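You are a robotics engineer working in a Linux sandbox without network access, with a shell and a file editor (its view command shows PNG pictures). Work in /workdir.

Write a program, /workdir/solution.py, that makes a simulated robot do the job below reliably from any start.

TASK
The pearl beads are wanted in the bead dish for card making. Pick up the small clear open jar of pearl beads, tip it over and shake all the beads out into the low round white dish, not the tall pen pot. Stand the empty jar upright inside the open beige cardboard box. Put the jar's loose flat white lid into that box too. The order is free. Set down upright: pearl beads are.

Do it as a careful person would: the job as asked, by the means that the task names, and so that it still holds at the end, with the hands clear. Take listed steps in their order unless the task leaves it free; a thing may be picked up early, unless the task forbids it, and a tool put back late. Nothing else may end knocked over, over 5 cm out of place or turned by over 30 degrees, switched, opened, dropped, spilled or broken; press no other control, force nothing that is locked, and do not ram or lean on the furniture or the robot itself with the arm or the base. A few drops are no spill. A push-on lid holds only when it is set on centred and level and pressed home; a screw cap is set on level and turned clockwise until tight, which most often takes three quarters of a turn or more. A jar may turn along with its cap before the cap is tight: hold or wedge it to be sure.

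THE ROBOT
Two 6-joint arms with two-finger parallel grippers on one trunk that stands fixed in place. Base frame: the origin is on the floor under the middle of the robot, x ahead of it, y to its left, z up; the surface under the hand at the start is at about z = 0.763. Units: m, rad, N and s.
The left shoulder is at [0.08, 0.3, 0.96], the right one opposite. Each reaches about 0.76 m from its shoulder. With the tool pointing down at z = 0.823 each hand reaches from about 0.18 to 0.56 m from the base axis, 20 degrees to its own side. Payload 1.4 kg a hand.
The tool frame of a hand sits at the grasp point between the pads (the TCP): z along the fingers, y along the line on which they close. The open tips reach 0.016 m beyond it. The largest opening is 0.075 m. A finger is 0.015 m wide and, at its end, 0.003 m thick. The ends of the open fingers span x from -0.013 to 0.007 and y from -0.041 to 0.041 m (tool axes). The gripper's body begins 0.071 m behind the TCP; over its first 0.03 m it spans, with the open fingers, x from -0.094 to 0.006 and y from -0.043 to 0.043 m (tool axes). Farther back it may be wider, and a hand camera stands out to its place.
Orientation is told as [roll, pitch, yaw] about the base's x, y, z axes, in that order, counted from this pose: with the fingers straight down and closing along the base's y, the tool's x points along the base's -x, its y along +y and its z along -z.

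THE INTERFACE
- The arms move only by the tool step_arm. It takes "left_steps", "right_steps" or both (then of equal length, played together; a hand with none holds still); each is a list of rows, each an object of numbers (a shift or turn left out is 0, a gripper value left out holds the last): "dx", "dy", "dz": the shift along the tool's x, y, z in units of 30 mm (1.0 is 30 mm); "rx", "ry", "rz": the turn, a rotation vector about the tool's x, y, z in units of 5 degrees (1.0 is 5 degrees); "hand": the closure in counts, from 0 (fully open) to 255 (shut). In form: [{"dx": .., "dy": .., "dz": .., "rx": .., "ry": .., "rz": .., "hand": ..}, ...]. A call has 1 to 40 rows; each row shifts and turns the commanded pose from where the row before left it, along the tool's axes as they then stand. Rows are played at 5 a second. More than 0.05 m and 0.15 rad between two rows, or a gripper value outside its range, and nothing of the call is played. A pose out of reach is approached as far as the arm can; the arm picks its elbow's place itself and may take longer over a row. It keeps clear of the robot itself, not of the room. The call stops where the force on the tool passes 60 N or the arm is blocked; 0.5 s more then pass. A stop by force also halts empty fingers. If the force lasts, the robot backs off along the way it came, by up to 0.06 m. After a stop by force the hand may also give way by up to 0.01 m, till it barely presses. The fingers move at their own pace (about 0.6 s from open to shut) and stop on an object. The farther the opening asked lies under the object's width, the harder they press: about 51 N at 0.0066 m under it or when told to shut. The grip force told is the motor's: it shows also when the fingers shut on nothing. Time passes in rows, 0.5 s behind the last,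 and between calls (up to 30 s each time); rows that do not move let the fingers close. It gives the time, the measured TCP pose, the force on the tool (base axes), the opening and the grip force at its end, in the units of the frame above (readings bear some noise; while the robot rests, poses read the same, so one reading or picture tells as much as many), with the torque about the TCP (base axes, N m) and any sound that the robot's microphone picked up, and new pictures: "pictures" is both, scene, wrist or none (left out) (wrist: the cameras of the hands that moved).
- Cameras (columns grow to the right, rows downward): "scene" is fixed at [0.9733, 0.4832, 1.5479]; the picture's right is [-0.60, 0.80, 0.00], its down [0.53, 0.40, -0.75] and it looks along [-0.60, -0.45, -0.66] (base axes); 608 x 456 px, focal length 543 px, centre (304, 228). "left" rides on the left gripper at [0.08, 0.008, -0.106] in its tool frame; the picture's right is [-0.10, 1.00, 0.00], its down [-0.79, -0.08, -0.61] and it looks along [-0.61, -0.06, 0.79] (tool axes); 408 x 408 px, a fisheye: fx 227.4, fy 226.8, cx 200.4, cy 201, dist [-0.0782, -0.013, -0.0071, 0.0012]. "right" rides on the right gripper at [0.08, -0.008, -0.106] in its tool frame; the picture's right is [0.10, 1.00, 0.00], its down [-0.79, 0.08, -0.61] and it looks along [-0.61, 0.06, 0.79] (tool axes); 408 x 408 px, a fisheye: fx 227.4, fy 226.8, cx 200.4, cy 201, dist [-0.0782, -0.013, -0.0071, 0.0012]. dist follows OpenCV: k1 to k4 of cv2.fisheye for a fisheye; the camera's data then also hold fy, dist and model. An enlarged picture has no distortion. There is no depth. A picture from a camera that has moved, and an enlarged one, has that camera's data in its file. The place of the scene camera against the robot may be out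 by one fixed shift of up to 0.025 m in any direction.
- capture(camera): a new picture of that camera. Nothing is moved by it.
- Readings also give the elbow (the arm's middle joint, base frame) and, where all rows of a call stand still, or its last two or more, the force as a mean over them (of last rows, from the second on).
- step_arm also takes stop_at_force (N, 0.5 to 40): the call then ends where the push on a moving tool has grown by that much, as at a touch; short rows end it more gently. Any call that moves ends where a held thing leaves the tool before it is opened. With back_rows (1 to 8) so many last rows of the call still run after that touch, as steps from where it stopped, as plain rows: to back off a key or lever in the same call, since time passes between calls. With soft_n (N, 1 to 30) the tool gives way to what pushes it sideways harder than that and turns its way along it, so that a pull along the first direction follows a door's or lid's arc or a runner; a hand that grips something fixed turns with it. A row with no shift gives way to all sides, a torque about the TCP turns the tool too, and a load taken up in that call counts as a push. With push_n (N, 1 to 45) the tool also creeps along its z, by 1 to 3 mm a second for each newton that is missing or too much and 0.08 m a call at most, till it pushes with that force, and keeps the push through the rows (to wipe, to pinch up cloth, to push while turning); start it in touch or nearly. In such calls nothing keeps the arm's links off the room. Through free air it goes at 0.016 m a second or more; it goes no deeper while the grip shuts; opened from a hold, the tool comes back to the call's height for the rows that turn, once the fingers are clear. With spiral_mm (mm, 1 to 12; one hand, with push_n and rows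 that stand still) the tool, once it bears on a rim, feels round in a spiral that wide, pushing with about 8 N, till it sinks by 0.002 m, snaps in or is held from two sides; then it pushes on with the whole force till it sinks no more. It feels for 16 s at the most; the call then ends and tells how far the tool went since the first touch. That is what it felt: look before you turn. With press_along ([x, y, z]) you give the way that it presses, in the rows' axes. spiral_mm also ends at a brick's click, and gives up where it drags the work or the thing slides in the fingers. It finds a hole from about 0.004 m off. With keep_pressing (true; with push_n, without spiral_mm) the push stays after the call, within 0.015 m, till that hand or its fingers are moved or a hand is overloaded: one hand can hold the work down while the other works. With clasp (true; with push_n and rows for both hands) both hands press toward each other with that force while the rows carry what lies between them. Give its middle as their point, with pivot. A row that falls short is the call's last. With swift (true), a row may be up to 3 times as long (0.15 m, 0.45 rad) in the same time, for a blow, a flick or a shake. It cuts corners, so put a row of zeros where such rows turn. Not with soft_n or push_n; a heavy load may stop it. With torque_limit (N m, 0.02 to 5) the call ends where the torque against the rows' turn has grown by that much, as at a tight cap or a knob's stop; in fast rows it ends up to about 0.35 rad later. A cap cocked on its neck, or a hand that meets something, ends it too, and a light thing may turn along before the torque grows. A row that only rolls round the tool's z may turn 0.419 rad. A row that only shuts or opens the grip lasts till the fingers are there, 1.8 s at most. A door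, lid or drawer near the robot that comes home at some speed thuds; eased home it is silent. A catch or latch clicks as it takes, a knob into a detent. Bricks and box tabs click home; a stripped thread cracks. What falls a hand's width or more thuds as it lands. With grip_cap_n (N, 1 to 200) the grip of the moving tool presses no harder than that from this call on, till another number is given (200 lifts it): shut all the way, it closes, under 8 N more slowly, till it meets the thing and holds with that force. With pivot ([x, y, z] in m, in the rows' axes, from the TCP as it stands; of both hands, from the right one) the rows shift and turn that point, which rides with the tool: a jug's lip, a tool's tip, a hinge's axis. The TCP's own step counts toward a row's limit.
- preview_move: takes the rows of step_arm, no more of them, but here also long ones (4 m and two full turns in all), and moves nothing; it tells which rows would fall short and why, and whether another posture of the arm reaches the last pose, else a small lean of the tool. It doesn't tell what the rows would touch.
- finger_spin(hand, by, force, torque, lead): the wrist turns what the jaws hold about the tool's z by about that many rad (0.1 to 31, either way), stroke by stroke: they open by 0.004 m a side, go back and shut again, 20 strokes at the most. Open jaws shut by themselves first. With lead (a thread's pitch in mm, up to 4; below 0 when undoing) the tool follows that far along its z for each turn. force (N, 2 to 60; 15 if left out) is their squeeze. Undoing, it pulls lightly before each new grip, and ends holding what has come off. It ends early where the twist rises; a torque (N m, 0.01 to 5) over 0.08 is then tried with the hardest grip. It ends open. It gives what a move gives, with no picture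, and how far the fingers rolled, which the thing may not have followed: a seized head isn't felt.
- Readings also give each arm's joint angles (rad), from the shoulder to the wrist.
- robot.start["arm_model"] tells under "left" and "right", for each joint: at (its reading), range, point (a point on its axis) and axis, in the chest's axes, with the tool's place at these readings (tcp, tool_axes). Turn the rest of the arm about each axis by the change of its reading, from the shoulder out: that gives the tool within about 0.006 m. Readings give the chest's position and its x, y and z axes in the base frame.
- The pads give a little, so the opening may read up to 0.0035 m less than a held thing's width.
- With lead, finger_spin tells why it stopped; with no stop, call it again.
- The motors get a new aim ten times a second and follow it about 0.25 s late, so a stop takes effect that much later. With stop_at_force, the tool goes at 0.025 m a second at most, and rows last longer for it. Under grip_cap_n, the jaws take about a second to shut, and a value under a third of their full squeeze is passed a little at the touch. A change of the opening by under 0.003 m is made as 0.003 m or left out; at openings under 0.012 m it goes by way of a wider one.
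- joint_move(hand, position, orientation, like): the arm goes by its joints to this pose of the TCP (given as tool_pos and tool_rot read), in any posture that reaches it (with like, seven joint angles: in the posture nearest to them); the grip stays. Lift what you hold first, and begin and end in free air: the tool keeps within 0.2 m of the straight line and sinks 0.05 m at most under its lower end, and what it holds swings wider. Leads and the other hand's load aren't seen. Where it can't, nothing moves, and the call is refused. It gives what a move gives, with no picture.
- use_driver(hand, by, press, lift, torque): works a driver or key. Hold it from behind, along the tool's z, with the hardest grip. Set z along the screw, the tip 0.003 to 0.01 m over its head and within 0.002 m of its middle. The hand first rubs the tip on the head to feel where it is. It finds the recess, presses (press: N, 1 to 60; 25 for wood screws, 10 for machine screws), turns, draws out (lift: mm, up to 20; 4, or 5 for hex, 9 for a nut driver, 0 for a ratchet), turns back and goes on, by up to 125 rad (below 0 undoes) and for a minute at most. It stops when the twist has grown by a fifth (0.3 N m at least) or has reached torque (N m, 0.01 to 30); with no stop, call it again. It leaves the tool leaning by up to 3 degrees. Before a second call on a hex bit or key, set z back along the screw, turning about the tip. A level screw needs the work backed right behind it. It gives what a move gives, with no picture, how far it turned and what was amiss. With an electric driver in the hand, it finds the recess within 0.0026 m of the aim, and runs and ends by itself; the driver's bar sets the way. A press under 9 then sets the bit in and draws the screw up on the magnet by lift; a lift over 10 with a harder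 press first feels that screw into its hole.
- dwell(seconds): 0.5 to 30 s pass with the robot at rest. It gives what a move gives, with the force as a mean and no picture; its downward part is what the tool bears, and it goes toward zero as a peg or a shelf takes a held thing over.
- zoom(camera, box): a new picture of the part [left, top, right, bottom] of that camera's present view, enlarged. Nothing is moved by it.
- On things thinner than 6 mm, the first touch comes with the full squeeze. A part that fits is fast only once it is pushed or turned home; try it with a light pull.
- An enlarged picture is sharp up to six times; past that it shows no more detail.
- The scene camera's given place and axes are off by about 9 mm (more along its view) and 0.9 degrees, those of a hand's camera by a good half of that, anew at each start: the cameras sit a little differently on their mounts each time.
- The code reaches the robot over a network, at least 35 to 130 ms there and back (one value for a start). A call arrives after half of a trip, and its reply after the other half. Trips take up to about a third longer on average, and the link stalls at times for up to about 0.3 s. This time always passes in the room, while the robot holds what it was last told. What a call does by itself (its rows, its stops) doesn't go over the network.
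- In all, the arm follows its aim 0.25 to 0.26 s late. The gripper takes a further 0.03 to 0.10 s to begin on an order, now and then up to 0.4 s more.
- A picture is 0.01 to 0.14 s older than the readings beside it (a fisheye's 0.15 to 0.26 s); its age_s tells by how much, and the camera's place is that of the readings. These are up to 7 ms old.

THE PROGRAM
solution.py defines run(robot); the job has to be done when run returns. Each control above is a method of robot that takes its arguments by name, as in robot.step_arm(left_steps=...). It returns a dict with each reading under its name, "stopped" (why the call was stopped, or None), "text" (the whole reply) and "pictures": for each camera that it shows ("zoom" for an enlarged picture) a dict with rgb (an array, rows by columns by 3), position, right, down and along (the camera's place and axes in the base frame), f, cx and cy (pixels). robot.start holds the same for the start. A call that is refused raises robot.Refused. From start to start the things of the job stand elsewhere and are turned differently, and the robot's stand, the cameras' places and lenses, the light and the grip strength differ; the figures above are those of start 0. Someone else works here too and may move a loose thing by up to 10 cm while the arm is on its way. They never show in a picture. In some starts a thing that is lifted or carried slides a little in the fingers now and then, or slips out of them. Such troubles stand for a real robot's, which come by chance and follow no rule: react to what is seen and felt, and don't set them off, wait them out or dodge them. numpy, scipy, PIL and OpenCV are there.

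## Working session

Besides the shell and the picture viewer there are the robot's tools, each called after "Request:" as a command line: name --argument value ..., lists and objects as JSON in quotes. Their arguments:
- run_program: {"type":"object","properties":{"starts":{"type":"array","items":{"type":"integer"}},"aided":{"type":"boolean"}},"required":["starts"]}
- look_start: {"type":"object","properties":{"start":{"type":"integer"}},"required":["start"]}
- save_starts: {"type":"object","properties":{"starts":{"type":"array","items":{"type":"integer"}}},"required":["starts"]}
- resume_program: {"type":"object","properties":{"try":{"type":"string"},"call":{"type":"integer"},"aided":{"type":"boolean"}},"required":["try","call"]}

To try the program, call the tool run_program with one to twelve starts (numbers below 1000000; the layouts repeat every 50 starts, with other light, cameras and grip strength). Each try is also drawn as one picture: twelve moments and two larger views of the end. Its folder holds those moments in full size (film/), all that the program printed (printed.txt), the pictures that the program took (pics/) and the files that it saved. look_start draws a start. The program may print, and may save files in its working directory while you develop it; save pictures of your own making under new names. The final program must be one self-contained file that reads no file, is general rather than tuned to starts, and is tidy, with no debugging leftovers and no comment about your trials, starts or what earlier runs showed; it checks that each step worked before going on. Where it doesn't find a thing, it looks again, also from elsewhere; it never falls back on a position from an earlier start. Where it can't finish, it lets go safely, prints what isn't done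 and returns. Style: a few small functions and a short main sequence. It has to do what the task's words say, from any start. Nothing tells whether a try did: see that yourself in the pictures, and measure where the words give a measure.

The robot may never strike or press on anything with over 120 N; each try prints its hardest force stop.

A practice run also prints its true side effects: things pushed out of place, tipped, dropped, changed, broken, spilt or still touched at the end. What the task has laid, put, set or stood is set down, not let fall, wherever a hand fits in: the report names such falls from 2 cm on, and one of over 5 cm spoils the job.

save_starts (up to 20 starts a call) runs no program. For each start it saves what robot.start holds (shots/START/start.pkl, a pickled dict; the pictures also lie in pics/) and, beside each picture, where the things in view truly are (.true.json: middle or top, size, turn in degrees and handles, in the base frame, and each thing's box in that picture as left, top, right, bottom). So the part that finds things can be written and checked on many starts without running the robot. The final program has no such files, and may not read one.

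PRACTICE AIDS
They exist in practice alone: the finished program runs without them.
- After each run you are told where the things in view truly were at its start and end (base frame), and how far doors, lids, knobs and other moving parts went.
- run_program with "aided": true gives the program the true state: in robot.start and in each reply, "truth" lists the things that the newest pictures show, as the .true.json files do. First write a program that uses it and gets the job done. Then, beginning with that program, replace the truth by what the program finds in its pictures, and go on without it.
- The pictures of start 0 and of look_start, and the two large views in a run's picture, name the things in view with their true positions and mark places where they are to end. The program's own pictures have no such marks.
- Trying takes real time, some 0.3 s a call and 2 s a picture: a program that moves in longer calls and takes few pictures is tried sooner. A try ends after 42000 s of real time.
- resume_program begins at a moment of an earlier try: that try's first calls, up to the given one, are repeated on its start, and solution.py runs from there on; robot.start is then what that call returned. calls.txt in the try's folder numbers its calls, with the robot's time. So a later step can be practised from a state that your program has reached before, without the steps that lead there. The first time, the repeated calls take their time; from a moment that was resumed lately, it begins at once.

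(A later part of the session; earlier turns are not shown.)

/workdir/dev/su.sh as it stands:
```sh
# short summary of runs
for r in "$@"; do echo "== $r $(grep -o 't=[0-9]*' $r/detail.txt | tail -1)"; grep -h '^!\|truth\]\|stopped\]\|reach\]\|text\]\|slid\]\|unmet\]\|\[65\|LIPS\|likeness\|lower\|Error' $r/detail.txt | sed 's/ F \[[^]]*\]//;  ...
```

View /workdir/dev/out/s.png

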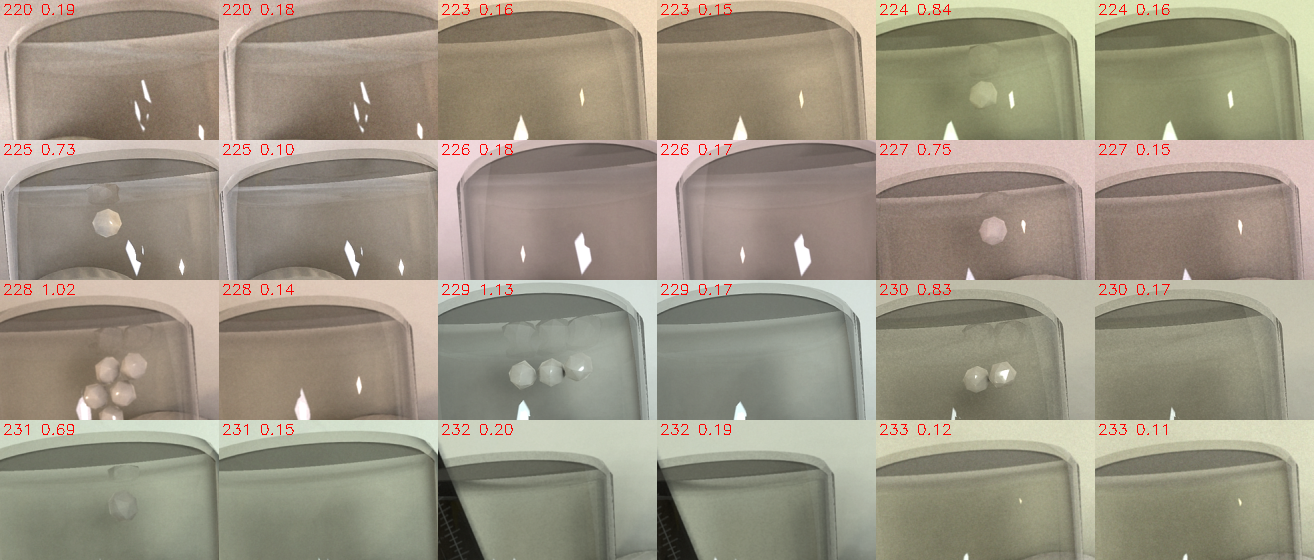

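```bash
cd /workdir && ls && ls dev && wc -l dev/clean.py && sed -n 1,330p dev/clean.py
```

```text
dev
pics
runs
shots
solution.py
start0
bd.py
build.sh
clean.py
e2.py
e3.py
e4.py
e5.py
e6.py
e7.py
e8.py
e9.py
ed.py
geo.py
hdr.py
hooks.py
kin.py
lg.py
mk.py
mont.py
mv.py
old_ctl.py
old_plan.py
old_vis.py
out
p1.py
part_ctl.py
part_plan.py
part_vis.py
pics.py
q1.py
q10.py
q11.py
q12.py
q13.py
q14.py
q15.py
q16.py
q17.py
q18.py
q19.py
q2.py
q20.py
q21.py
q22.py
q23.py
q24.py
q3.py
q4.py
q5.py
q6.py
q7.py
q8.py
q9.py
s.sh
show.py
sp.py
st.py
su.sh
su2.sh
t0.py
t1.py
t2.py
t3.py
tab.py
tmp.py
tp.py
tp2.py
tp3.py
v2.py
v3.py
v4.py
vz.py
x.sh
1013 dev/clean.py
import cv2
import numpy as np
from scipy.ndimage import uniform_filter1d
from scipy.spatial.transform import Rotation

UP = np.array([0.0, 0.0, 1.0])
FINGERS_DOWN = np.diag([-1.0, 1.0, -1.0])
BASES = {"left": np.array([0.06, 0.3, 0.96]), "right": np.array([0.06, -0.3, 0.96])}

RADIUS = {"jar": 0.029, "lid": 0.0295, "dish": 0.045}
HEIGHT = {"jar": 0.066, "lid": 0.012, "dish": 0.046, "box": 0.06}
BOX_HALF = np.array([0.075, 0.1075])
BEAD_RADIUS = 0.0038
WORK_AREA = (np.array([0.52, -0.04, 0.76]), 0.33, 0.6)
LEANS = np.array([0, 10, 18, 26, 33, 40, 46, 52, 57, 62])   # degrees of the fingers from the vertical
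LOOK_TILT, FULL_TILT = 50, 130  # degrees; no bead leaves the jar up to the first
POUR_TILTS = np.arange(0, FULL_TILT + 1, 5)
FRICTION_PLAY = np.array([0.015, 0.015, 0.06])  # how far friction alone can hold a hand back from its aim
FIRM, EMPTY = 0.053, 0.045  # a grip narrower than these has only the jar's neck, or nothing
HOVER = 0.1         # height at which things are carried
AMPLE = 0.009       # safety margin that needs no bettering
HOPELESS = -0.03    # margin of what is out of reach
GLIMPSED, SEEN, SURE = 0.22, 0.42, 0.58  # shares of an outline that have to show in a picture
VIEW_RADIUS = 220   # pixels of a hand camera's round picture


# ---------------------------------------------------------------- geometry
def turn(axes, degrees):
    """Rotation matrices for (arrays of) turns about the named moving axes."""
    degrees = np.asarray(degrees, float)
    shape = degrees.shape if len(axes) == 1 else degrees.shape[:-1]
    flat = Rotation.from_euler(axes, degrees.reshape(-1, len(axes)), degrees=True)
    return flat.as_matrix().reshape(shape + (3, 3))


def apply(R, v):
    return (R @ np.asarray(v, float)[..., None])[..., 0]


def bearing(hand, p):
    """Direction of a point from an arm's base, in degrees."""
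    d = p - BASES[hand]
    return np.degrees(np.arctan2(d[..., 1], d[..., 0]))


def joint_room(hand, p, R):
    """How far (rad) the arm's joints stay from their ends at these tool poses; below 0 is out of reach."""
    x, z = R[..., 0], R[..., 2]
    wrist = p - 0.166 * z - 0.0438 * x - BASES[hand]
    out = wrist * [1, 1, 0]
    span = np.linalg.norm(out, axis=-1)
    out = out / span[..., None]
    swing = np.arcsin(np.clip((z * np.cross(UP, out)).sum(-1), -1, 1))
    pitch = np.arctan2((z * out).sum(-1), z[..., 2]) % (2 * np.pi)
    level = np.cos(pitch)[..., None] * out - np.sin(pitch)[..., None] * UP
    roll = np.arctan2((np.cross(level, x) * z).sum(-1), (level * x).sum(-1))
    r, h = span - 0.02 - 0.0742 * np.sin(pitch), wrist[..., 2] - 0.0742 * np.cos(pitch)
    upper, fore = 0.264, 0.2522
    bend = np.arccos(np.clip((r * r + h * h - upper ** 2 - fore ** 2) / (2 * upper * fore), -1, 1))
    shoulder = np.arctan2(r, h) - np.arctan2(fore * np.sin(bend), upper + fore * np.cos(bend))
    stretch = 8 * (upper + fore - 0.002 - np.hypot(r, h))
    return np.min([stretch, 2.8 - bend, 1.536 + shoulder, 1.536 - abs(pitch - shoulder - bend - 0.24),
                   1.536 - abs(swing), 2.059 - abs(roll)], axis=0)


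def hand_shape(opening):
    """Balls (x, y, z, radius) in the tool frame that stand for fingers, body, wrist and camera."""
    plate = [*np.linspace((0.006, 0.015), (0.006, -0.073), 9), *np.linspace((-0.007, 0.015), (-0.094, -0.062), 10), (-0.094, -0.075)]
    balls = [(x, side * (opening / 2 + share * np.interp(-z, [-0.016, 0.02, 0.062], [0.003, 0.009, 0.029])), z, 0)
             for x, z in plate for side in (-1, 1) for share in (0, 1)]
    balls += [(x, y, z, 0.005) for x in (-0.09, 0.002) for y in (-0.04, -0.02, 0, 0.02, 0.04) for z in (-0.075, -0.095)]
    balls += [(x, 0, -0.125, 0.009) for x in np.arange(0, 0.08, 0.012)]
    balls += [(0.086, 0, -0.12, 0.02), (-0.085, 0, -0.112, 0.018), (-0.044, 0, -0.125, 0.033), (-0.044, 0, -0.166, 0.048)]
    return np.array(balls, float)


def held_shape(name, hold):
    """Balls in the tool frame that stand for a held thing. hold is the tool's pose in the thing's frame."""
    rings = [RADIUS[name] * turn("Z", a)[:, 0] + z * UP for a in range(0, 360, 24) for z in np.linspace(0, HEIGHT[name], 5)]
    return np.pad((rings - hold[0]) @ hold[1], ((0, 0), (0, 1)))


def placed(balls, p, R):
    return p[..., None, :] + balls[:, :3] @ np.swapaxes(R, -1, -2)


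def distance(points, world, skip=()):
    """Distance of points from the things on the table. A thing's place is (x, y, z of its foot, yaw)."""
    nearest = np.full(points.shape[:-1], 1.0)
    for name, place in world.items():
        if name in skip:
            continue
        d = points - place[:3]
        if name == "box":
            aside = abs((abs(d @ turn("Z", place[3]))[..., :2] - BOX_HALF + 0.002).max(-1)) - 0.002
        else:
            aside = np.hypot(d[..., 0], d[..., 1]) - RADIUS[name]
        above = d[..., 2] - HEIGHT[name]
        gap = np.hypot(np.maximum(aside, 0), np.maximum(above, 0)) + np.minimum(np.maximum(aside, above), 0)
        nearest = np.minimum(nearest, gap)
    return nearest


def in_box(name, world):
    if name not in world or "box" not in world:
        return False
    inside = abs((world[name][:3] - world["box"][:3]) @ turn("Z", world["box"][3]))
    return bool((inside[:2] < BOX_HALF - 0.015).all())


# ---------------------------------------------------------------- planning
def grip_pose(name, foot, heading, lean):
    """Tool pose that grips a thing standing at foot, with the fingers leaning toward heading."""
    R = turn("ZY", np.stack(np.broadcast_arrays(heading, -lean), -1)) @ FINGERS_DOWN
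    if name == "lid":
        lowest_corner = R @ [0.007, 0, 0.016]
        return foot - 0.012 * R[..., 2] * [1, 1, 0] + (0.0035 - lowest_corner[..., 2:]) * UP, R
    return foot + 0.044 * UP + 0.004 * R[..., 2], R


def way_out(R):
    """The way from a grip into free air: up, and back the more the fingers lean."""
    return UP - 0.3 * R[..., 2] * [1, 1, 0]


def rate_grips(hand, name, feet, world):
    """Safety margins (m) and best headings for gripping or setting down a thing, by place and lean."""
    feet = np.asarray(feet)[:, None, None, :3]
    aside = np.arange(-84, 85, 12)
    heading = bearing(hand, feet) + aside
    p, R = grip_pose(name, feet, heading, LEANS[:, None])
    balls = hand_shape(0.075)
    room = np.minimum(joint_room(hand, p, R), joint_room(hand, p + HOVER * way_out(R), R))
    ok = room > 0
    margin = np.where(ok, np.minimum(0.12 * room + 0.003, 0.022), HOPELESS)
    points, out = placed(balls, p[ok], R[ok]), way_out(R[ok])[:, None]
    over_table = points[..., 2] - balls[:, 3] - feet[0, 0, 0, 2]
    gaps = [over_table[:, balls[:, 2] < -0.05].min(-1) + 0.002]
    gaps += [(distance(points + rise * out, world, [name]) - balls[:, 3]).min(-1) for rise in (0, 0.02, 0.045)]
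    margin[ok] = np.minimum(margin[ok], np.min(gaps, axis=0))
    margin -= 2e-5 * abs(aside)
    best = margin.argmax(-1)[..., None]
    return margin.max(-1), np.take_along_axis(np.broadcast_to(heading, margin.shape), best, -1)[..., 0]


def limited(rated, room):
    """Each hand's margins and headings, given the room that each place leaves."""
    return {hand: (np.minimum(m, room[:, None]) + 0.03 * room[:, None], h) for hand, (m, h) in rated.items()}


def rate_box(name, world):
    """Places in the box with, for each hand, the margins and headings of setting a thing down there."""
    grid = np.array([(x, y, 0.001) for x in np.linspace(-0.036, 0.036, 7) for y in np.linspace(-0.068, 0.068, 11)])
    spots = world["box"][:3] + grid @ turn("Z", world["box"][3]).T
    other = "jar" if name == "lid" else "lid"
    room = np.minimum((BOX_HALF - 0.003 - abs(grid[:, :2])).min(1),
                      np.linalg.norm(spots[:, :2] - world[other][:2], axis=1) - RADIUS[other]) - RADIUS[name]
    if name == "lid" and not in_box("jar", world):
        for_jar = np.max([m.max(1) for m, _ in rate_box("jar", {**world, "lid": world["jar"]})[1].values()], axis=0)
        apart = np.linalg.norm(spots[:, None] - spots, axis=-1) - RADIUS["jar"] - RADIUS["lid"]
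        room = np.minimum(room, np.minimum(apart, for_jar).max(1))
    return spots, limited({hand: rate_grips(hand, name, spots, world) for hand in BASES}, room)


def rate_table(name, world, spots, onward):
    """The same for places on the table, from which a new grip has to go on with the margins onward[hand][lean]."""
    rated = {hand: rate_grips(hand, name, spots, world) for hand in BASES}
    room = np.max([np.minimum(rated[hand][0], onward[hand]).max(1) for hand in BASES], axis=0)
    room = np.minimum(room, distance(spots + 0.005 * UP, world, [name]) - RADIUS[name] - 0.01)
    room[[in_box(name, {**world, name: spot}) for spot in spots]] = HOPELESS
    return spots, limited(rated, room)


def pour_poses(world, hold, toward, spin):
    """Tool poses (tilt, choice) that tip the jar about its lip, with the lip as low over the dish as is safe."""
    dish, (grip_p, grip_R) = world["dish"][:3], hold
    jar = held_shape("jar", hold)
    balls = np.vstack([jar + [0, 0, 0, 0.003], hand_shape(0.058)])
    toward, spin, tilt = np.broadcast_arrays(toward, spin, POUR_TILTS[:, None])
    tipped = turn("ZY", np.stack([toward, tilt], -1))
    jar_R = tipped @ turn("Z", spin)
    short = np.interp(tilt, [120, FULL_TILT], [0.02, 0.016])[..., None]
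    foot = dish - short * turn("Z", toward)[..., 0] - apply(tipped, [0.025, 0, HEIGHT["jar"]])
    p, R = foot + apply(jar_R, grip_p), jar_R @ grip_R
    points, sway = placed(balls, p, R), np.interp(tilt, [120, FULL_TILT], [0.008, 0.018])[..., None]
    ground = dish[2] + HEIGHT["dish"] * (np.arange(len(balls)) < len(jar))
    for name in ("dish", "box"):
        near = distance(points * [1, 1, 0] + world[name][2] * UP, {name: world[name]}) < balls[:, 3] + sway
        ground = np.maximum(ground, dish[2] + near * HEIGHT[name])
    lip = (ground + balls[:, 3] - points[..., 2]).max(-1) + np.interp(tilt, [0, LOOK_TILT, 80], [0.032, 0.017, 0.006])
    lip = np.maximum(lip, uniform_filter1d(lip, 3, axis=0))
    return p + lip[..., None] * UP, R, lip


def beyond_dish(toward):
    """The shift of the tipped jar that gives the hand's camera a free view of the dish."""
    return 0.11 * turn("Z", toward)[..., 0] + 0.01 * UP


def plan_pour(hand, world, hold):
    """Margin, pouring direction and the jar's spin for the lowest pour that the arm can follow."""
    aside, spin = [a.ravel() for a in np.meshgrid(np.arange(-104, 105, 8), np.arange(-60, 61, 5))]
    toward = bearing(hand, world["dish"][:3]) + aside - spin
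    p, R, lip = pour_poses(world, hold, toward, spin)
    early = POUR_TILTS <= LOOK_TILT
    room = np.minimum(joint_room(hand, p, R).min(0), joint_room(hand, p[early] + beyond_dish(toward), R[early]).min(0))
    drop = lip[POUR_TILTS >= 105].mean(0) - HEIGHT["dish"]
    margin = np.where(room > 0.02, np.minimum(0.16 * room, 0.014) + 0.3 * (0.045 - drop), HOPELESS)
    best = margin.argmax()
    return margin[best], toward[best], spin[best]


def rate_aim(name, world, full):
    """For each hand and lean, the margin of what is next to do with a thing: pouring from it, or boxing it."""
    if name == "jar" and full:
        holds = [grip_pose("jar", np.zeros(3), 0, lean) if lean > 55 else None for lean in LEANS]
        return {hand: [plan_pour(hand, world, hold)[0] if hold else HOPELESS for hold in holds] for hand in BASES}
    return {hand: margins.max(0) for hand, (margins, _) in rate_box(name, world)[1].items()}


def plan_grip(name, world, spots, full):
    """Margin, hand and lean to pick a thing up with: for its aim, or for a better place if that is much safer."""
    def best(onward):
        margins = {hand: np.minimum(rate_grips(hand, name, [world[name]], world)[0][0], onward[hand]) - 2e-5 * LEANS
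                   for hand in BASES}
        return max((m.max(), hand, m.argmax()) for hand, m in margins.items())

    aim = rate_aim(name, world, full)
    direct = best(aim)
    if direct[0] >= AMPLE:
        return direct
    relayed = best({hand: m.max(0) for hand, (m, _) in rate_table(name, world, spots, aim)[1].items()})
    return relayed if relayed[0] > direct[0] + 0.004 else direct


def plan_put(hand, lean, name, world, spots, full):
    """Margin, place and heading to set a held thing down with: in the box, or where a new grip does much better."""
    def best(places, rated):
        margins, headings = rated[hand]
        i = margins[:, lean].argmax()
        return margins[i, lean], places[i], headings[i, lean]

    direct = (-1, None, None) if name == "jar" and full else best(*rate_box(name, world))
    if direct[0] >= AMPLE:
        return direct
    relayed = best(*rate_table(name, world, spots, rate_aim(name, world, full)))
    return relayed if relayed[0] > direct[0] + 0.004 else direct


def spots_between(world):
    """Places between the things, which are sure to be on the table."""
    shares = np.array([w for w in np.ndindex(7, 7, 7, 7) if sum(w) == 6]) / 6
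    return shares @ np.array(list(world.values()))[:, :3]


# ---------------------------------------------------------------- vision
def project(pic, points):
    """Pixel columns and rows of points."""
    x, y, z = np.moveaxis((points - pic["position"]) @ np.array([pic["right"], pic["down"], pic["along"]]).T, -1, 0)
    if "dist" in pic:
        r = np.hypot(x, y) + 1e-9
        angle = np.minimum(np.arctan2(r, z), 1.3)
        scale = angle * np.polyval([*pic["dist"][::-1], 1], angle ** 2) / r
    else:
        scale = 1 / np.maximum(z, 1e-3)
    return pic["cx"] - 0.5 + pic["f"] * scale * x, pic["cy"] - 0.5 + pic.get("fy", pic["f"]) * scale * y


def seen_from(pic, p, R):
    """The same picture with its camera told in the frame (p, R)."""
    return {**pic, "position": (pic["position"] - p) @ R, **{k: pic[k] @ R for k in ("right", "down", "along")}}


def blanked(pic, bodies):
    """The same picture without what lies behind these convex bodies, each given by points."""
    free = np.ones_like(pic["free"])
    for points in bodies:
        cv2.fillConvexPoly(free, cv2.convexHull(np.int32(np.stack(project(pic, points), -1))), 0)
    return {**pic, "free": pic["free"] * cv2.erode(free, np.ones((7, 7), np.uint8))}


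def near_walls(box, eye):
    """The walls of the box that hide some of its inside from the eye, in short pieces."""
    axes, pieces = turn("Z", box[3]), []
    corners = np.array([(1, 1, 0), (-1, 1, 0), (-1, -1, 0), (1, -1, 0), (1, 1, 0)]) * [*BOX_HALF, 0] @ axes.T + box[:3]
    for a, b in zip(corners, corners[1:]):
        if np.cross(b - a, eye - a)[2] < 0:
            foot = np.linspace(a, b, 6)
            pieces += [np.vstack([foot[i:i + 2], foot[i:i + 2] + HEIGHT["box"] * UP]) for i in range(5)]
    return pieces


def sample(image, u, v):
    return cv2.remap(image, np.float32(u), np.float32(v), cv2.INTER_LINEAR)


def edge_field(pic):
    """Thin edges as vectors at twice their direction's angle, of length up to 1 for clear edges."""
    grey = cv2.GaussianBlur(pic["rgb"].mean(2, dtype=np.float32), (0, 0), 0.9)
    gx, gy = cv2.Scharr(grey, -1, 1, 0) / 32, cv2.Scharr(grey, -1, 0, 1) / 32
    ridge = cv2.Canny(np.int16(gx * 100), np.int16(gy * 100), 1, 1, L2gradient=True) > 0
    gx, gy = gx / (grey + 40), gy / (grey + 40)
    strength = np.hypot(gx, gy)
    noise = 0.002 + 4 * np.percentile(strength[grey > 25], 20)
    weight = ridge * pic.get("free", 1) / (strength ** 2 + noise ** 2)
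    return np.float32(np.dstack([gx * gx - gy * gy, 2 * gx * gy]) * weight[..., None])


def polyline(corners, step):
    """Points along a line through corners, each with its direction: (n, 2, 3)."""
    pieces = []
    for a, b in zip(np.array(corners[:-1], float), np.array(corners[1:], float)):
        length = np.linalg.norm(b - a)
        n = max(1, round(length / step))
        pieces += [(a + (b - a) * (i + 0.5) / n, (b - a) / length) for i in range(n)]
    return np.array(pieces)


def arc(radius, z, half=180):
    """An arc about the z axis, centred on the side that faces the camera (+x)."""
    a = np.radians(np.linspace(-half, half, half // 5 + 1))
    return polyline(np.c_[radius * np.cos(a), radius * np.sin(a), z + 0 * a], 1)


def flanks(profile, eye):
    """The two side outlines of a round thing with this (radius, z) profile."""
    a = np.arccos(min(profile[0][0] / np.hypot(*eye[:2]), 1))
    return np.vstack([polyline([(r * np.cos(a), side * r * np.sin(a), z) for r, z in profile], 0.003) for side in (-1, 1)])
```

```bash
cd /workdir && cat dev/sp.py && cat dev/su2.sh && cat dev/build.sh && cat dev/hooks.py
```

```text
exec(open('dev/lg.py').read())
# final scene picture with specks that were not there at the first survey; usage: sp.py runs...
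ims=[]
for run in sys.argv[1:]:
    pics,_=load(run); S=[e['pic'] for e in pics.values() if e['pic']['rgb'].shape==(456,608,3) and abs(e['pic']['cx']-304)<30 and e['pic']['f']<900]
    def speck(p):
        g=np.log(p['rgb'].mean(2,dtype=np.float32)+10); g=cv2.GaussianBlur(g,(0,0),0.8); return g-cv2.medianBlur(np.uint8(g*40),11)/40.-0.0125
    a,b=speck(S[0]),speck(S[-1]); d=cv2.GaussianBlur(abs(b),(0,0),1.2)-cv2.dilate(cv2.GaussianBlur(abs(a),(0,0),1.2),np.ones((5,5)))
    n,lab,st,cen=cv2.connectedComponentsWithStats(np.uint8(d>0.022)); im=S[-1]['rgb'][...,::-1].copy(); k=0
    busy=cv2.GaussianBlur(np.float32(abs(b)>0.05),(0,0),7)
    for (x,y,w,h,ar),c in zip(st[1:],cen[1:]):
        if 2<ar<60 and max(w,h)<10 and busy[int(c[1]),int(c[0])]<0.12: cv2.circle(im,(int(c[0]),int(c[1])),11,(0,0,255),1); k+=1
    cv2.putText(im,run[5:],(5,20),0,0.6,(0,255,255),2); ims.append(im if len(sys.argv)<8 else cv2.resize(im,None,fx=0.8,fy=0.8,interpolation=cv2.INTER_AREA)); print(run,k,end='; ')
cv2.imwrite('dev/out/s.png',mont(ims,3 if len(ims)<7 else 4))
cd /workdir; bash dev/su.sh runs/$1_* | grep -v "reach\]\|text\]\|lower " | sed 's/\[truth\] //; s/ moved by//; s/ tilt 0$//; s/Trouble: the //; s/bead likeness/b/' | tr '\n' ' ' | sed 's/== runs/\n/g'; echo; grep -c "reach\]" runs/$1_*/detail.txt | grep -v ":0" | tr '\n' ' '; grep -h "lower " runs/$1_*/detail.txt | sed 's/ F \[[^]]*\]//' | awk '{printf "%s %s/%s/%s; ", substr($3,1,1),$8,$13,$15}'
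cd /workdir; cat dev/part_plan.py dev/part_vis.py dev/part_ctl.py > dev/clean.py; cat dev/clean.py dev/hooks.py > solution.py; python -c "import ast;ast.parse(open('solution.py').read())"


# ================= development hooks
import pickle, traceback, time, sys
LOG, LINES, ARMS, LIPS = [], [], [], []
STATE = dict(truth={}, reading=None, call=0)
_NAMES = {'pearl beads jar': 'jar', 'bead dish': 'dish', 'jar lid': 'lid', 'card box': 'box'}
np.set_printoptions(precision=3, suppress=True, linewidth=200)
_print = print
def say(*a, loud=False):
    line = f"#{STATE['call']} " + ' '.join(str(x) for x in a); LINES.append(('! ' if loud else '  ') + line)
    if loud: _print(line[:150])
def print(*a): say(*a, loud=True)
def mm(v): return np.round(np.asarray(v, float) * 1000).astype(int).tolist()
def true_place(n):
    t = STATE['truth'].get(n)
    return t and np.array([*t['centre'][:2], t['foot_top_z'][0]])
class _Spy:
    def __init__(s, r): s._r = r; s.start = r.start; s.Refused = r.Refused; s._note(r.start)
    def _note(s, r):
        if 'left_tool_pos' in r: STATE['reading'] = {k: v for k, v in r.items() if k not in ('pictures', 'text', 'truth')}
        for t in r.get('truth', []):
            if t['name'] in _NAMES and 'centre' in t:
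                n = _NAMES[t['name']]; old = STATE['truth'].get(n); STATE['truth'][n] = t
                if old and np.linalg.norm(np.subtract(old['centre'], t['centre'])) > 0.0025 and not any(a.held == n for a in ARMS):
                    say('[truth]', n, 'moved by', mm(np.subtract(t['centre'], old['centre'])), 'tilt', t.get('tilt'))
    def __getattr__(s, k):
        f = getattr(s._r, k)
        def g(*a, **kw):
            r = f(*a, **kw); STATE['call'] += 1; s._note(r)
            if r.get('stopped') and 'stop_at_force' not in kw: say('[stopped]', r['stopped'])
            for line in r.get('text', '').split('\n'):
                if 'sound' in line or 'heard' in line or 'micro' in line or 'short' in line: say('[text]', line[:200])
            if k == 'step_arm': LOG.append(dict(kind='move', id=STATE['call'], reading=STATE['reading'], kw=kw))
            if 'pictures' in r and r['pictures'] and k in ('capture', 'zoom'):
                for p in r['pictures'].values(): p['id'] = STATE['call']; LOG.append(dict(kind='pic', pic=dict(p), id=STATE['call'], reading=STATE['reading'], truth=dict(STATE['truth']), holds={a.hand: a.hold for a in ARMS if a.held}))
            return r
        return g
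def wrap(owner, name):
    def deco(g):
        old = owner[name] if isinstance(owner, dict) else getattr(owner, name)
        new = lambda *a, **k: g(old, *a, **k)
        owner.__setitem__(name, new) if isinstance(owner, dict) else setattr(owner, name, new)
    return deco
G = globals()
@wrap(Arm, '__init__')
def _(old, s, *a): old(s, *a); ARMS.append(s)
def callers():
    return [f.name for f in traceback.extract_stack() if f.name not in ('_', '<lambda>', '<genexpr>', '<listcomp>', 'callers')][::-1]
@wrap(G, 'fit')
def _(old, pic, field, name, guess, spread):
    pose, share = old(pic, field, name, guess, spread); who = callers()[:3]
    LOG.append(dict(kind='fit', who=who[0], by=who, id=pic.get('id'), cam={k: v for k, v in pic.items() if k not in ('rgb', 'free')}, free=np.packbits(pic['free'] > 0.5) if 'free' in pic else None,
                    name=name, guess=np.array(guess), spread=spread, pose=pose, share=share, truth=dict(STATE['truth']), reading=STATE['reading']))
    if who[0] != 'survey' and 'search' not in who and not (name == 'dish' and spread[0] == 0.003):
        t = true_place(name); off = f'off {mm(pose[:3] - t)}' if t is not None and who[0] in ('close_up', 'sight') else ''
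        say('<'.join(who), name, f'{share:.2f} d={mm((pose - guess)[:3])} {np.round(pose[3:], 1)}', off)
    return pose, share
@wrap(G, 'sight')
def _(old, arm, pic, name, place, doubt):
    r = old(arm, pic, name, place, doubt); t = true_place(name)
    if name == 'dish' or 'search' in callers()[:2]: say('  =>', callers()[1], name, round(r[1], 2), 'd', mm(r[0][:3] - place[:3]), 'off', t is not None and mm(r[0][:3] - t))
    return r
@wrap(Arm, 'fingers')
def _(old, s, o):
    old(s, o); say(f"t={s.reading['time_s']} fingers {s.hand} {o} w={s.read('grip_width')} F={s.read('contact_force')}")
@wrap(Arm, 'follow')
def _(old, s, poses):
    room = joint_room(s.hand, np.array([p for p, R in poses]), np.array([R for p, R in poses]))
    if room.min() < -0.02: say('[reach]', '<'.join(callers()[:3]), s.hand, np.round(room.min(), 2), 'end', np.round(room[-1], 2))
    old(s, poses)
    if callers()[0] == 'shake_out' and len(poses) == 11: say('pre'); sees_bead(s)
    if 'tip_over' in callers()[:2] and s.held == 'jar' and STATE['truth']:
        j, d, ax = STATE['truth']['jar'], STATE['truth']['dish'], s.held_frame()[1][:, 2]; a = np.radians(j['tilt']); u = ax * [1, 1, 0] / (np.hypot(*ax[:2]) + 1e-9)
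        lip = np.subtract(j['centre'], d['centre']) + 0.033 * (u * np.sin(a) + UP * np.cos(a)) + 0.025 * (u * np.cos(a) - UP * np.sin(a)) - 0.023 * UP
        if j['tilt'] > 85: LIPS.append((j['tilt'], *mm([lip @ u, lip @ np.cross(UP, u), lip[2]])))
@wrap(Arm, 'go')
def _(old, s, p, R, step=0.03, within=0.01):
    old(s, p, R, step, within)
    if np.linalg.norm(s.pose()[0] - p) > within + 0.004: say('[unmet]', callers()[0], mm(s.pose()[0] - p), 'F', s.read('contact_force'))
@wrap(Arm, 'lower')
def _(old, s, h, d):
    z = s.pose()[0][2]; r = old(s, h, d)
    say('lower', s.held, 'dz', mm(s.pose()[0][2] - z), 'vs expected', mm(s.pose()[0][2] - h), r, 'F', s.read('contact_force'), 'true over table', STATE['truth'] and mm(true_place(s.held)[2] - true_place('dish')[2]), 'tilt', STATE['truth'].get(s.held, {}).get('tilt'))
    return r
@wrap(G, 'check_hold')
def _(old, s):
    h = s.hold; old(s)
    if h is not s.hold: say('[slid]', s.held, mm(h[0] - s.hold[0]), 'tilt', np.round(np.degrees(np.arccos(-s.hold[1][2, 2]) - np.arccos(-h[1][2, 2])), 1))
    if STATE['truth']:
        t = STATE['truth'][s.held]; f, ax = s.held_frame(); say('  hold', s.held, 'bel-true', mm(f + ax[:, 2] * HEIGHT[s.held] / 2 - t['centre']), 'tilt bel', round(np.degrees(np.arccos(ax[2, 2]))), 'true', t.get('tilt'))
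TABLES = []
@wrap(Table, '__init__')
def _(old, s): old(s); TABLES.append(s)
for _n in ('plan_grip', 'plan_put'):
    @wrap(G, _n)
    def _(old, *a, _n=_n):
        r = old(*a); say(_n, [x for x in a if isinstance(x, str)], mm(r[0]), *r[1:]); return r
@wrap(G, 'pour')
def _(old, arm, table):
    say('POUR', arm.hand, table.pours, plan_pour(arm.hand, table.world, arm.hold))
    try: return old(arm, table)
    finally: say('LIPS', [min(LIPS, key=lambda l: abs(l[0] - t)) for t in (100, 115, 130)] if LIPS else ''); LIPS.clear()
@wrap(G, 'bead_likeness')
def _(old, pic):
    r = old(pic); say('bead likeness', round(float(r), 2)); LOG.append(dict(kind='bead', id=pic['id'], cam={k: v for k, v in pic.items() if k not in ('rgb', 'free')}, value=r)); return r
@wrap(G, 'run')
def _(old, robot):
    spy = _Spy(robot)
    try:
        old(spy); pic = spy.capture(camera='scene')['pictures']['scene']
        for n in ('jar', 'dish'):
            if n in TABLES[0].world:
                u, v = project(pic, TABLES[0].world[n][:3] - TABLES[0].scene_error + 0.03 * UP); u, v = int(np.clip(u, 45, 563)), int(np.clip(v, 45, 411))
                cv2.imwrite(f'end_{n}.png', spy.zoom(camera='scene', box=[u - 45, v - 45, u + 45, v + 45])['pictures']['zoom']['rgb'][..., ::-1])
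    except Exception: _print(traceback.format_exc()[-900:]); LINES.append(traceback.format_exc())
    for e in LOG:
        if e['kind'] == 'pic': e['pic']['rgb'] = cv2.imencode('.png', e['pic']['rgb'])[1]
    pickle.dump(LOG, open('log.pkl', 'wb')); open('detail.txt', 'w').write('\n'.join(LINES) + '\n')
```

```bash
cd /workdir && sed -n 330,680p dev/clean.py
```

```text
def outline(name, eye):
    """The edges that a thing shows to an eye, whose place is told from the thing's foot."""
    if name == "jar":
        edge_on = abs(eye[2] - HEIGHT[name]) < 0.17 * np.hypot(*eye[:2])  # any straight edge would pass for the rim
        return np.vstack([flanks([(0.029, 0.004), (0.029, 0.051), (0.0262, 0.055), (0.0262, 0.066)], eye),
                          arc(0.0258, 0.066)[::4 if edge_on else 1], arc(0.028, 0.001, 70)])
    if name == "lid":
        return np.vstack([arc(0.0292, 0.012), arc(0.0297, 0.0, 60)])
    if name == "dish":
        return np.vstack([arc(0.0447, 0.0445), arc(0.0405, 0.0457), arc(0.0385, 0.0365), arc(0.0365, 0.01),
                          arc(0.0428, 0.001, 60), flanks([(0.0425, 0.005), (0.0442, 0.036)], eye)])
    if name == "box":
        corners = np.array([(1, 1), (-1, 1), (-1, -1), (1, -1), (1, 1)]) * (BOX_HALF - 0.001)
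        return np.vstack([polyline([(*c, 0.06) for c in corners], 0.01), polyline([(*c, 0) for c in corners], 0.016),
                          *[polyline([(*c, 0), (*c, 0.06)], 0.012) for c in corners[:4]]])
    finger = [(-0.05, 0.039, -0.038), (-0.007, 0.0379, 0.0163), (0.005, 0.0379, 0.0163), (0.005, 0.0408, 0.0163),
              (0.006, 0.0455, -0.012), (0.006, 0.061, -0.05)]
    return np.vstack([polyline([(x, side * y, z) for x, y, z in finger], 0.002) for side in (-1, 1)])


def attitude(pic, name, poses):
    """Rotations for poses (x, y, z, yaw, tilt about x, tilt about y); round things face the camera."""
    yaw = poses[:, 3]
    if name in RADIUS:
        to_camera = pic["position"] - poses[:, :3]
        yaw = np.degrees(np.arctan2(to_camera[:, 1], to_camera[:, 0]))
    return turn("XYZ", np.c_[poses[:, 4:], yaw])


def in_view(name, points, eye):
    """Which points of a thing are not hidden by its own walls, for each place of the eye in the thing's frame."""
    share = (HEIGHT[name] - points[:, 2]) / np.maximum(eye[..., 2] - points[:, 2], 1e-3)
    crossing = points[:, :2] + share[..., None] * (eye[..., :2] - points[:, :2])
    if name == "box":
        outer_face = (abs(points[:, :2]) > BOX_HALF - 0.002) & (np.sign(points[:, :2]) * eye[..., :2] > BOX_HALF)
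        return (abs(crossing) < BOX_HALF).all(-1) | outer_face.any(-1)
    inner, off_axis = np.linalg.norm(points[:, :2], axis=1) < 0.04, np.linalg.norm(crossing, axis=-1)
    return (points[:, 2] > 0.04) | np.where(inner, off_axis < 0.0395, off_axis > 0.046)


def support(pic, field, name, poses, thin=1):
    """For each pose, the share of the thing's outline that lies on edges running the same way."""
    model = outline(name, pic["position"] - poses[:, :3].mean(0))[::thin]
    R = attitude(pic, name, poses)
    u, v = project(pic, placed(model[:, 0], poses[:, :3], R))
    du, dv = np.subtract(project(pic, placed(model[:, 0] + 1e-3 * model[:, 1], poses[:, :3], R)), (u, v))
    edge = sample(field, u, v)
    match = np.clip((edge[..., 0] * (dv * dv - du * du) - edge[..., 1] * 2 * du * dv) / (du * du + dv * dv + 1e-9), -1, 1)
    if "free" in pic:
        match += 0.3 * (1 - sample(pic["free"], u, v))
    if name in ("box", "dish"):
        return np.average(match, 1, in_view(name, model[:, 0], (pic["position"] - poses[:, :3])[:, None] @ R))
    return match.mean(1)


def blurred(field, sigma):
    return cv2.GaussianBlur(field, (0, 0), sigma) * (2.5 * sigma)


def fit(pic, field, name, guess, spread):
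    """Best pose near guess and its support, by a coarse-to-fine random search. spread: the guess's uncertainty."""
    random, spread = np.random.default_rng(0), np.array(spread, float)
    pixels_per_m = pic["f"] / np.linalg.norm(pic["position"] - guess[:3])
    poses = guess + spread * random.normal(size=(12000, 6))
    for step in 0.3 * 0.68 ** np.arange(9):
        sigma = np.clip(0.6 * step * spread[:2].max() * pixels_per_m, 1.0, 0.003 * pixels_per_m + 1)
        prior = 0.004 * (((poses - guess) / (spread + 1e-9)) ** 2).sum(1)
        scores = support(pic, blurred(field, sigma), name, poses, 3 if len(poses) > 5000 else 1) - prior
        elite = poses[np.argsort(-scores)[:40]]
        mixed = 0.5 * (elite[random.integers(40, size=1200)] - elite[random.integers(40, size=1200)]) * (step < 0.1)
        poses = np.vstack([elite, np.repeat(elite, 30, 0) + mixed + step * spread * random.normal(size=(1200, 6))])
    best = elite[:8].mean(0) if np.ptp(elite[:8, :3], axis=0).max() < 0.003 else elite[0]
    return best, support(pic, blurred(field, 1.3), name, best[None])[0]


def patch_colour(pic, points, radius):
    """Mean colour and roughness of the picture around points."""
    rgb = np.float32(pic["rgb"]) + 5
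    sigma = radius * pic["f"] / np.linalg.norm(points.mean(0) - pic["position"])
    grey = np.log(rgb.mean(2))
    rough = abs(cv2.GaussianBlur(grey, (0, 0), 0.08 * sigma + 0.3) - cv2.GaussianBlur(grey, (0, 0), 0.3 * sigma + 0.6))
    u, v = project(pic, points[:, None])
    return [sample(cv2.GaussianBlur(layer, (0, 0), sigma), u, v)[:, 0] for layer in (rgb, rough)]


def candidates(pic, field, name, area, count=5):
    """The likeliest poses of a thing in an area of the table: its middle and how far it runs in x and y."""
    step = 0.01 if name == "box" else 0.005
    feet = area[0] + np.array([(x, y, 0) for x in np.arange(-area[1], area[1], step) for y in np.arange(-area[2], area[2], step)])
    colour, rough = patch_colour(pic, feet + (0.05 if name == "box" else 0.015) * UP, 0.012)
    lit = colour.mean(1) > 0.6 * np.percentile(colour.mean(1), 90)
    tint = np.log(colour[:, 0] / (colour[:, 2] + 1e-3) + 1e-3)
    tint -= np.median(tint[lit])
    poses = np.pad(feet, ((0, 0), (0, 3)))
    if name == "box":
        poses = np.vstack([poses[(tint > 0.1) & (rough < 0.04)] + [0, 0, 0, yaw, 0, 0] for yaw in range(0, 180, 6)])
    else:
        poses = poses[(abs(tint) < 0.2) & (colour.mean(1) > 20)]
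    if not len(poses):
        return []
    soft = blurred(field, max(1.0, 0.45 * step * pic["f"] / np.linalg.norm(pic["position"] - feet.mean(0))))
    scores = np.concatenate([support(pic, soft, name, part, 2) for part in np.array_split(poses, len(poses) // 8000 + 1)])
    found = []
    while len(found) < count and scores.max() > 0:
        found.append(poses[scores.argmax()])
        scores[np.linalg.norm(poses[:, :2] - found[-1][:2], axis=1) < 0.025] = 0
    return found


def bead_likeness(pic):
    """The share of a bead's outline that shows in the jar's low corner (+x). The camera is told in the jar's frame."""
    centres = np.array([r * turn("Z", a)[:, 0] + z * UP for r in np.arange(0.016, 0.0255, 0.001)
                        for a in range(-25, 26) for z in np.arange(0.005, 0.0115, 0.0005)])
    u, v = project(pic, centres[:, None])
    radius = pic["f"] * BEAD_RADIUS / np.linalg.norm(centres - pic["position"], axis=1)[:, None]
    a = np.linspace(0, 2 * np.pi, 24, endpoint=False)
    edge = sample(blurred(edge_field(pic), 2.2), u + radius * np.cos(a), v + radius * np.sin(a))
    return (edge[..., 0] * np.cos(2 * a) + edge[..., 1] * np.sin(2 * a)).mean(1).max()


# ---------------------------------------------------------------- the arms
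class Trouble(Exception):
    """A step did not work."""


class Arm:
    """One arm, with its camera and what it holds."""

    def __init__(self, robot, hand):
        self.robot, self.hand, self.reading = robot, hand, robot.start
        self.held, self.hold, self.camera, self.camera_error = None, None, None, np.zeros(3)

    def read(self, key):
        return self.reading[f"{self.hand}_{key}"]

    def pose(self):
        return np.array(self.read("tool_pos")), Rotation.from_euler("xyz", self.read("tool_rot")).as_matrix() @ FINGERS_DOWN

    def held_frame(self):
        """Foot and axes of the held thing."""
        p, R = self.pose()
        axes = R @ self.hold[1].T
        return p - axes @ self.hold[0], axes

    def holding_pose(self, foot, heading):
        axes = turn("Z", heading)
        return foot[:3] + axes @ self.hold[0], axes @ self.hold[1]

    def lean(self):
        """Which of the LEANS the fingers have against the held thing."""
        return abs(LEANS - np.degrees(np.arccos(-self.hold[1][2, 2]))).argmin()

    def play(self, rows, **options):
        for i in range(0, len(rows), 40):
            least = FIRM if self.read("grip_width") > FIRM else EMPTY
            self.reading = self.robot.step_arm(**{f"{self.hand}_steps": rows[i:i + 40]}, **options)
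            if self.held and self.read("grip_width") <= least:
                raise Trouble(f"the {self.held} slipped")
            if self.reading["stopped"]:
                raise Trouble(f"the {self.hand} arm stopped: {self.reading['stopped']}")

    def follow(self, poses):
        (p, R), rows = self.pose(), []
        for next_p, next_R in poses:
            step = [*((next_p - p) @ R / 0.03), *Rotation.from_matrix(R.T @ next_R).as_rotvec(degrees=True) / 5]
            n = int(max(np.linalg.norm(step[:3]), np.linalg.norm(step[3:])) / 1.62) + 1
            rows += [dict(zip(("dx", "dy", "dz", "rx", "ry", "rz"), (float(s) / n for s in step)))] * n
            p, R = next_p, next_R
        self.play(rows)

    def go(self, p, R, step=0.03, within=0.01):
        """Moves in a line, gently at both ends, and makes up for what the soft joints fall short."""
        shortfalls = []
        while len(shortfalls) < 4:
            here, axes = self.pose()
            first, last = (Rotation.from_matrix(M @ FINGERS_DOWN).as_euler("xyz") for M in (axes, R))
            n = int(1.57 * max(np.linalg.norm(p - here) / step, np.linalg.norm(last - first) / 0.13)) + 1
            shares = 0.5 - 0.5 * np.cos(np.pi * np.arange(1, n + 1) / n)
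            self.follow([(here + s * (p - here), Rotation.from_euler("xyz", first + s * (last - first)).as_matrix() @ FINGERS_DOWN)
                         for s in shares])
            shortfalls.append(p - self.pose()[0])
            if np.linalg.norm(shortfalls[-1]) < within:
                return
            if np.linalg.norm(sum(shortfalls[1:]) / FRICTION_PLAY) > 1:  # held up by something: ease off
                return self.follow([(self.pose()[0] - sum(shortfalls[1:]), R)])

    def go_near(self, p, R, **options):
        """Goes to p, or to the nearest place at that height that the arm reaches."""
        shifts = np.arange(-0.1, 0.101, 0.0025)
        ends = p + shifts[:, None] * turn("Z", bearing(self.hand, p))[:, 0]
        self.go(ends[(np.minimum(joint_room(self.hand, ends, R), 0.015) - 0.2 * abs(shifts)).argmax()], R, **options)

    def lower(self, height, doubt):
        """Lowers the hand gently till it is borne; false if that is not within doubt of height."""
        while self.pose()[0][2] > height - doubt:
            p, R = self.pose()
            self.play([{}] * 10, push_n=2, press_along=[float(a) for a in -UP @ R])
            if p[2] - self.pose()[0][2] < 0.003:
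                return abs(p[2] - height) < doubt
        return False

    def fingers(self, opening):
        self.play([{"hand": round(255 * (1 - opening / 0.075))}] * 2)

    def picture(self, blank_held=True, around=None):
        """The hand's view, enlarged if asked around a (point, half width in pixels), with hand and load blanked out."""
        p, R = self.pose()
        if around:
            u, v = project(self.camera, (around[0] - p) @ R + self.camera_error)
            box = [int(c + side * around[1]) for side in (-1, 1) for c in (u, v)]
            pic = self.robot.zoom(camera=self.hand, box=box)["pictures"]["zoom"]
        else:
            pic = self.robot.capture(camera=self.hand)["pictures"][self.hand]
        pic["position"] = pic["position"] - R @ self.camera_error
        free = np.full(pic["rgb"].shape[:2], bool(around), np.float32)
        cv2.circle(free, (round(pic["cx"]), round(pic["cy"])), VIEW_RADIUS, 1, -1)
        balls = hand_shape(self.read("grip_width"))
        balls = balls[balls[:, 2] > -0.1]
        parts = [balls[balls[:, 1] > 0.025], balls[balls[:, 1] < -0.025], balls[balls[:, 2] < -0.07]]
        parts += [held_shape(self.held, self.hold)] if self.held and blank_held else []
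        return blanked({**pic, "free": free}, [placed(part, p, R) for part in parts])

    def calibrate(self):
        """Finds how the camera sits on its mount, by the open fingers."""
        self.camera = seen_from(self.robot.capture(camera=self.hand)["pictures"][self.hand], *self.pose())
        pose, share = fit(self.camera, edge_field(self.camera), "fingers", np.zeros(6), [0.005, 0.005, 0.005, 0, 0, 0])
        if share > SEEN:
            self.camera_error = pose[:3]


def park(arm, wide=False):
    """Takes a hand up and out of the way, with what it holds upright."""
    p, R = arm.pose()
    if p[2] < 0.89:
        arm.go_near(p + (0.9 - p[2]) * way_out(R), R, step=0.015)
    heading = np.sign(BASES[arm.hand][1]) * (72 if wide else 35)
    place = BASES[arm.hand] + turn("Z", heading) @ ([0.36, 0, -0.02] if wide else [0.24, 0, 0.02])
    R = turn("Z", heading) @ (arm.hold[1] if arm.held else FINGERS_DOWN)
    arm.go(place + (0.1 if wide else 0.24) * (R[:, 2] + UP) * [1, 1, -0.4], R, 0.045, 0.03)


def look_at(arms, point, view=0):
    """Takes a free hand to where its camera looks down on a point, and returns that arm. Views differ in their side."""
    free = [arm for arm in arms if not arm.held]
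    arm = min(free, key=lambda arm: np.linalg.norm(point - BASES[arm.hand]))
    aside = 40 * view * np.sign(BASES[arm.hand][1])
    R = grip_pose("lid", point, bearing(arm.hand, point) - aside, LEANS)[1]
    p = point + (0.14 + 0.03 * abs(view)) * UP - 0.09 * R[..., 2] * [1, 1, 0]
    i = np.minimum(joint_room(arm.hand, p, R), 0.1).argmax()
    for other in arms:
        if other is not arm:
            park(other)
    arm.go(p[i], R[i], 0.04)
    return arm


# ---------------------------------------------------------------- finding things
class Table:
    """What is known of the things. A place is (x, y, z of the foot, yaw), as the arms reckon."""

    def __init__(self):
        self.world, self.spots, self.beads_left, self.pours = {}, None, True, 0
        self.scene_error, self.landmark, self.ruled_out, self.unchecked = np.zeros(3), None, {}, set()

    @property
    def full(self):
        """Whether the jar is still to be poured from."""
        return self.beads_left and self.pours < 3

    def note(self, name, place):
        """Takes a new place for a thing; the box takes along what is in it."""
        if name == "box" and name in self.world:
            old = self.world[name]
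            yaw = (place[3] - old[3] + 90) % 180 - 90
            for other in ("jar", "lid"):
                if in_box(other, self.world):
                    self.world[other][:3] = place[:3] + turn("Z", yaw) @ (self.world[other] - old)[:3]
            place = np.r_[place[:3], old[3] + yaw]
        self.world[name] = place[:4].copy()

    def shift(self, by):
        """Follows the arms' own error of position, which is the same for all things near by."""
        self.scene_error += by
        for place in [*self.world.values(), *self.spots]:
            place[:3] += by


def spread_of(name, doubt, tilt):
    return [doubt, doubt, min(doubt, 0.011), 3.5 * (name == "box"), tilt, tilt]


def close_up(robot, pic, name, guess):
    """Fits a thing in an enlarged part of the scene picture."""
    u, v = project(pic, guess[:3] + HEIGHT[name] / 2 * UP)
    half = max(38, (0.17 if name == "box" else 0.075) * pic["f"] / np.linalg.norm(guess[:3] - pic["position"]))
    rows, columns = pic["rgb"].shape[:2]
    if not (0 < u < columns and 0 < v < rows):
        return guess, 0
    box = np.clip([u - half, v - half, u + half, v + half], 0, [columns, rows] * 2)
    zoom = robot.zoom(camera="scene", box=[int(b) for b in box])["pictures"]["zoom"]
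    return fit(zoom, edge_field(zoom), name, guess, spread_of(name, 0.01, 0))


def survey(robot, table, names, found):
    """Adds the things that the scene camera shows to found, at the places that it tells."""
    pic = robot.capture(camera="scene")["pictures"]["scene"]
    field = edge_field(pic)

    def on_table(pose):
        ray = pose[:3] - pic["position"]
        return np.r_[pic["position"] + ray * (WORK_AREA[0][2] - pic["position"][2]) / ray[2], pose[3]]

    for name in names:
        guesses, last = candidates(pic, field, name, WORK_AREA), None
        if name in table.world:
            last = np.r_[table.world[name] - np.r_[table.scene_error, 0], 0, 0]
            guesses.append(last)
        taken = {**found, name: table.ruled_out[name]} if name in table.ruled_out else found
        options = sorted((fit(pic, field, name, guess, spread_of(name, 0.005, 0)) for guess in guesses), key=lambda o: -o[1])
        best = SEEN
        for guess in [guess for guess, _ in options if distance(guess[:3] + 0.005 * UP, taken) > 0.012][:3]:
            pose, share = close_up(robot, pic, name, guess)
            moved = last is not None and np.linalg.norm((on_table(pose) - last[:4])[:2]) > 0.03
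            if share > (SURE if moved else best):
                best, found[name] = share, on_table(pose)
            if best > SURE:
                break


def levelled(arm, pose):
    """Things stand level, so the tilt seen in a pose is the hand's own error: takes it out of the place."""
    tcp = arm.pose()[0]
    return np.r_[tcp + (pose[:3] - tcp) @ turn("XY", pose[4:]), pose[3:]]


def sight(arm, pic, name, place, doubt):
    """Pose and support of a thing within about doubt of place, in the hand's picture."""
    field = edge_field(pic)
    pose, share = fit(pic, field, name, np.r_[place[:4], 0, 0], spread_of(name, doubt, 3))
    if name == "dish":  # its rings can be taken for one another, which puts it too far or too near
        ray = np.r_[pose[:3] + HEIGHT[name] * UP - pic["position"], 0, 0, 0]
        pose, share = max((fit(pic, field, name, pose * [1, 1, 1, 0, 0, 0] + k * ray, spread_of(name, 0.003, 2.5))
                           for k in (-0.2, -0.1, 0, 0.1)), key=lambda o: o[1] - 2 * abs(o[0][2] - place[2]) - 6e-4 * o[0][4:] @ o[0][4:])
    return levelled(arm, pose), share


def search(arm, pic, name, area):
    """The same for a thing anywhere in an area."""
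    options = [sight(arm, pic, name, guess, 0.01) for guess in candidates(pic, edge_field(pic), name, area, 4)]
    return max(options, key=lambda o: o[1], default=(None, 0))
```

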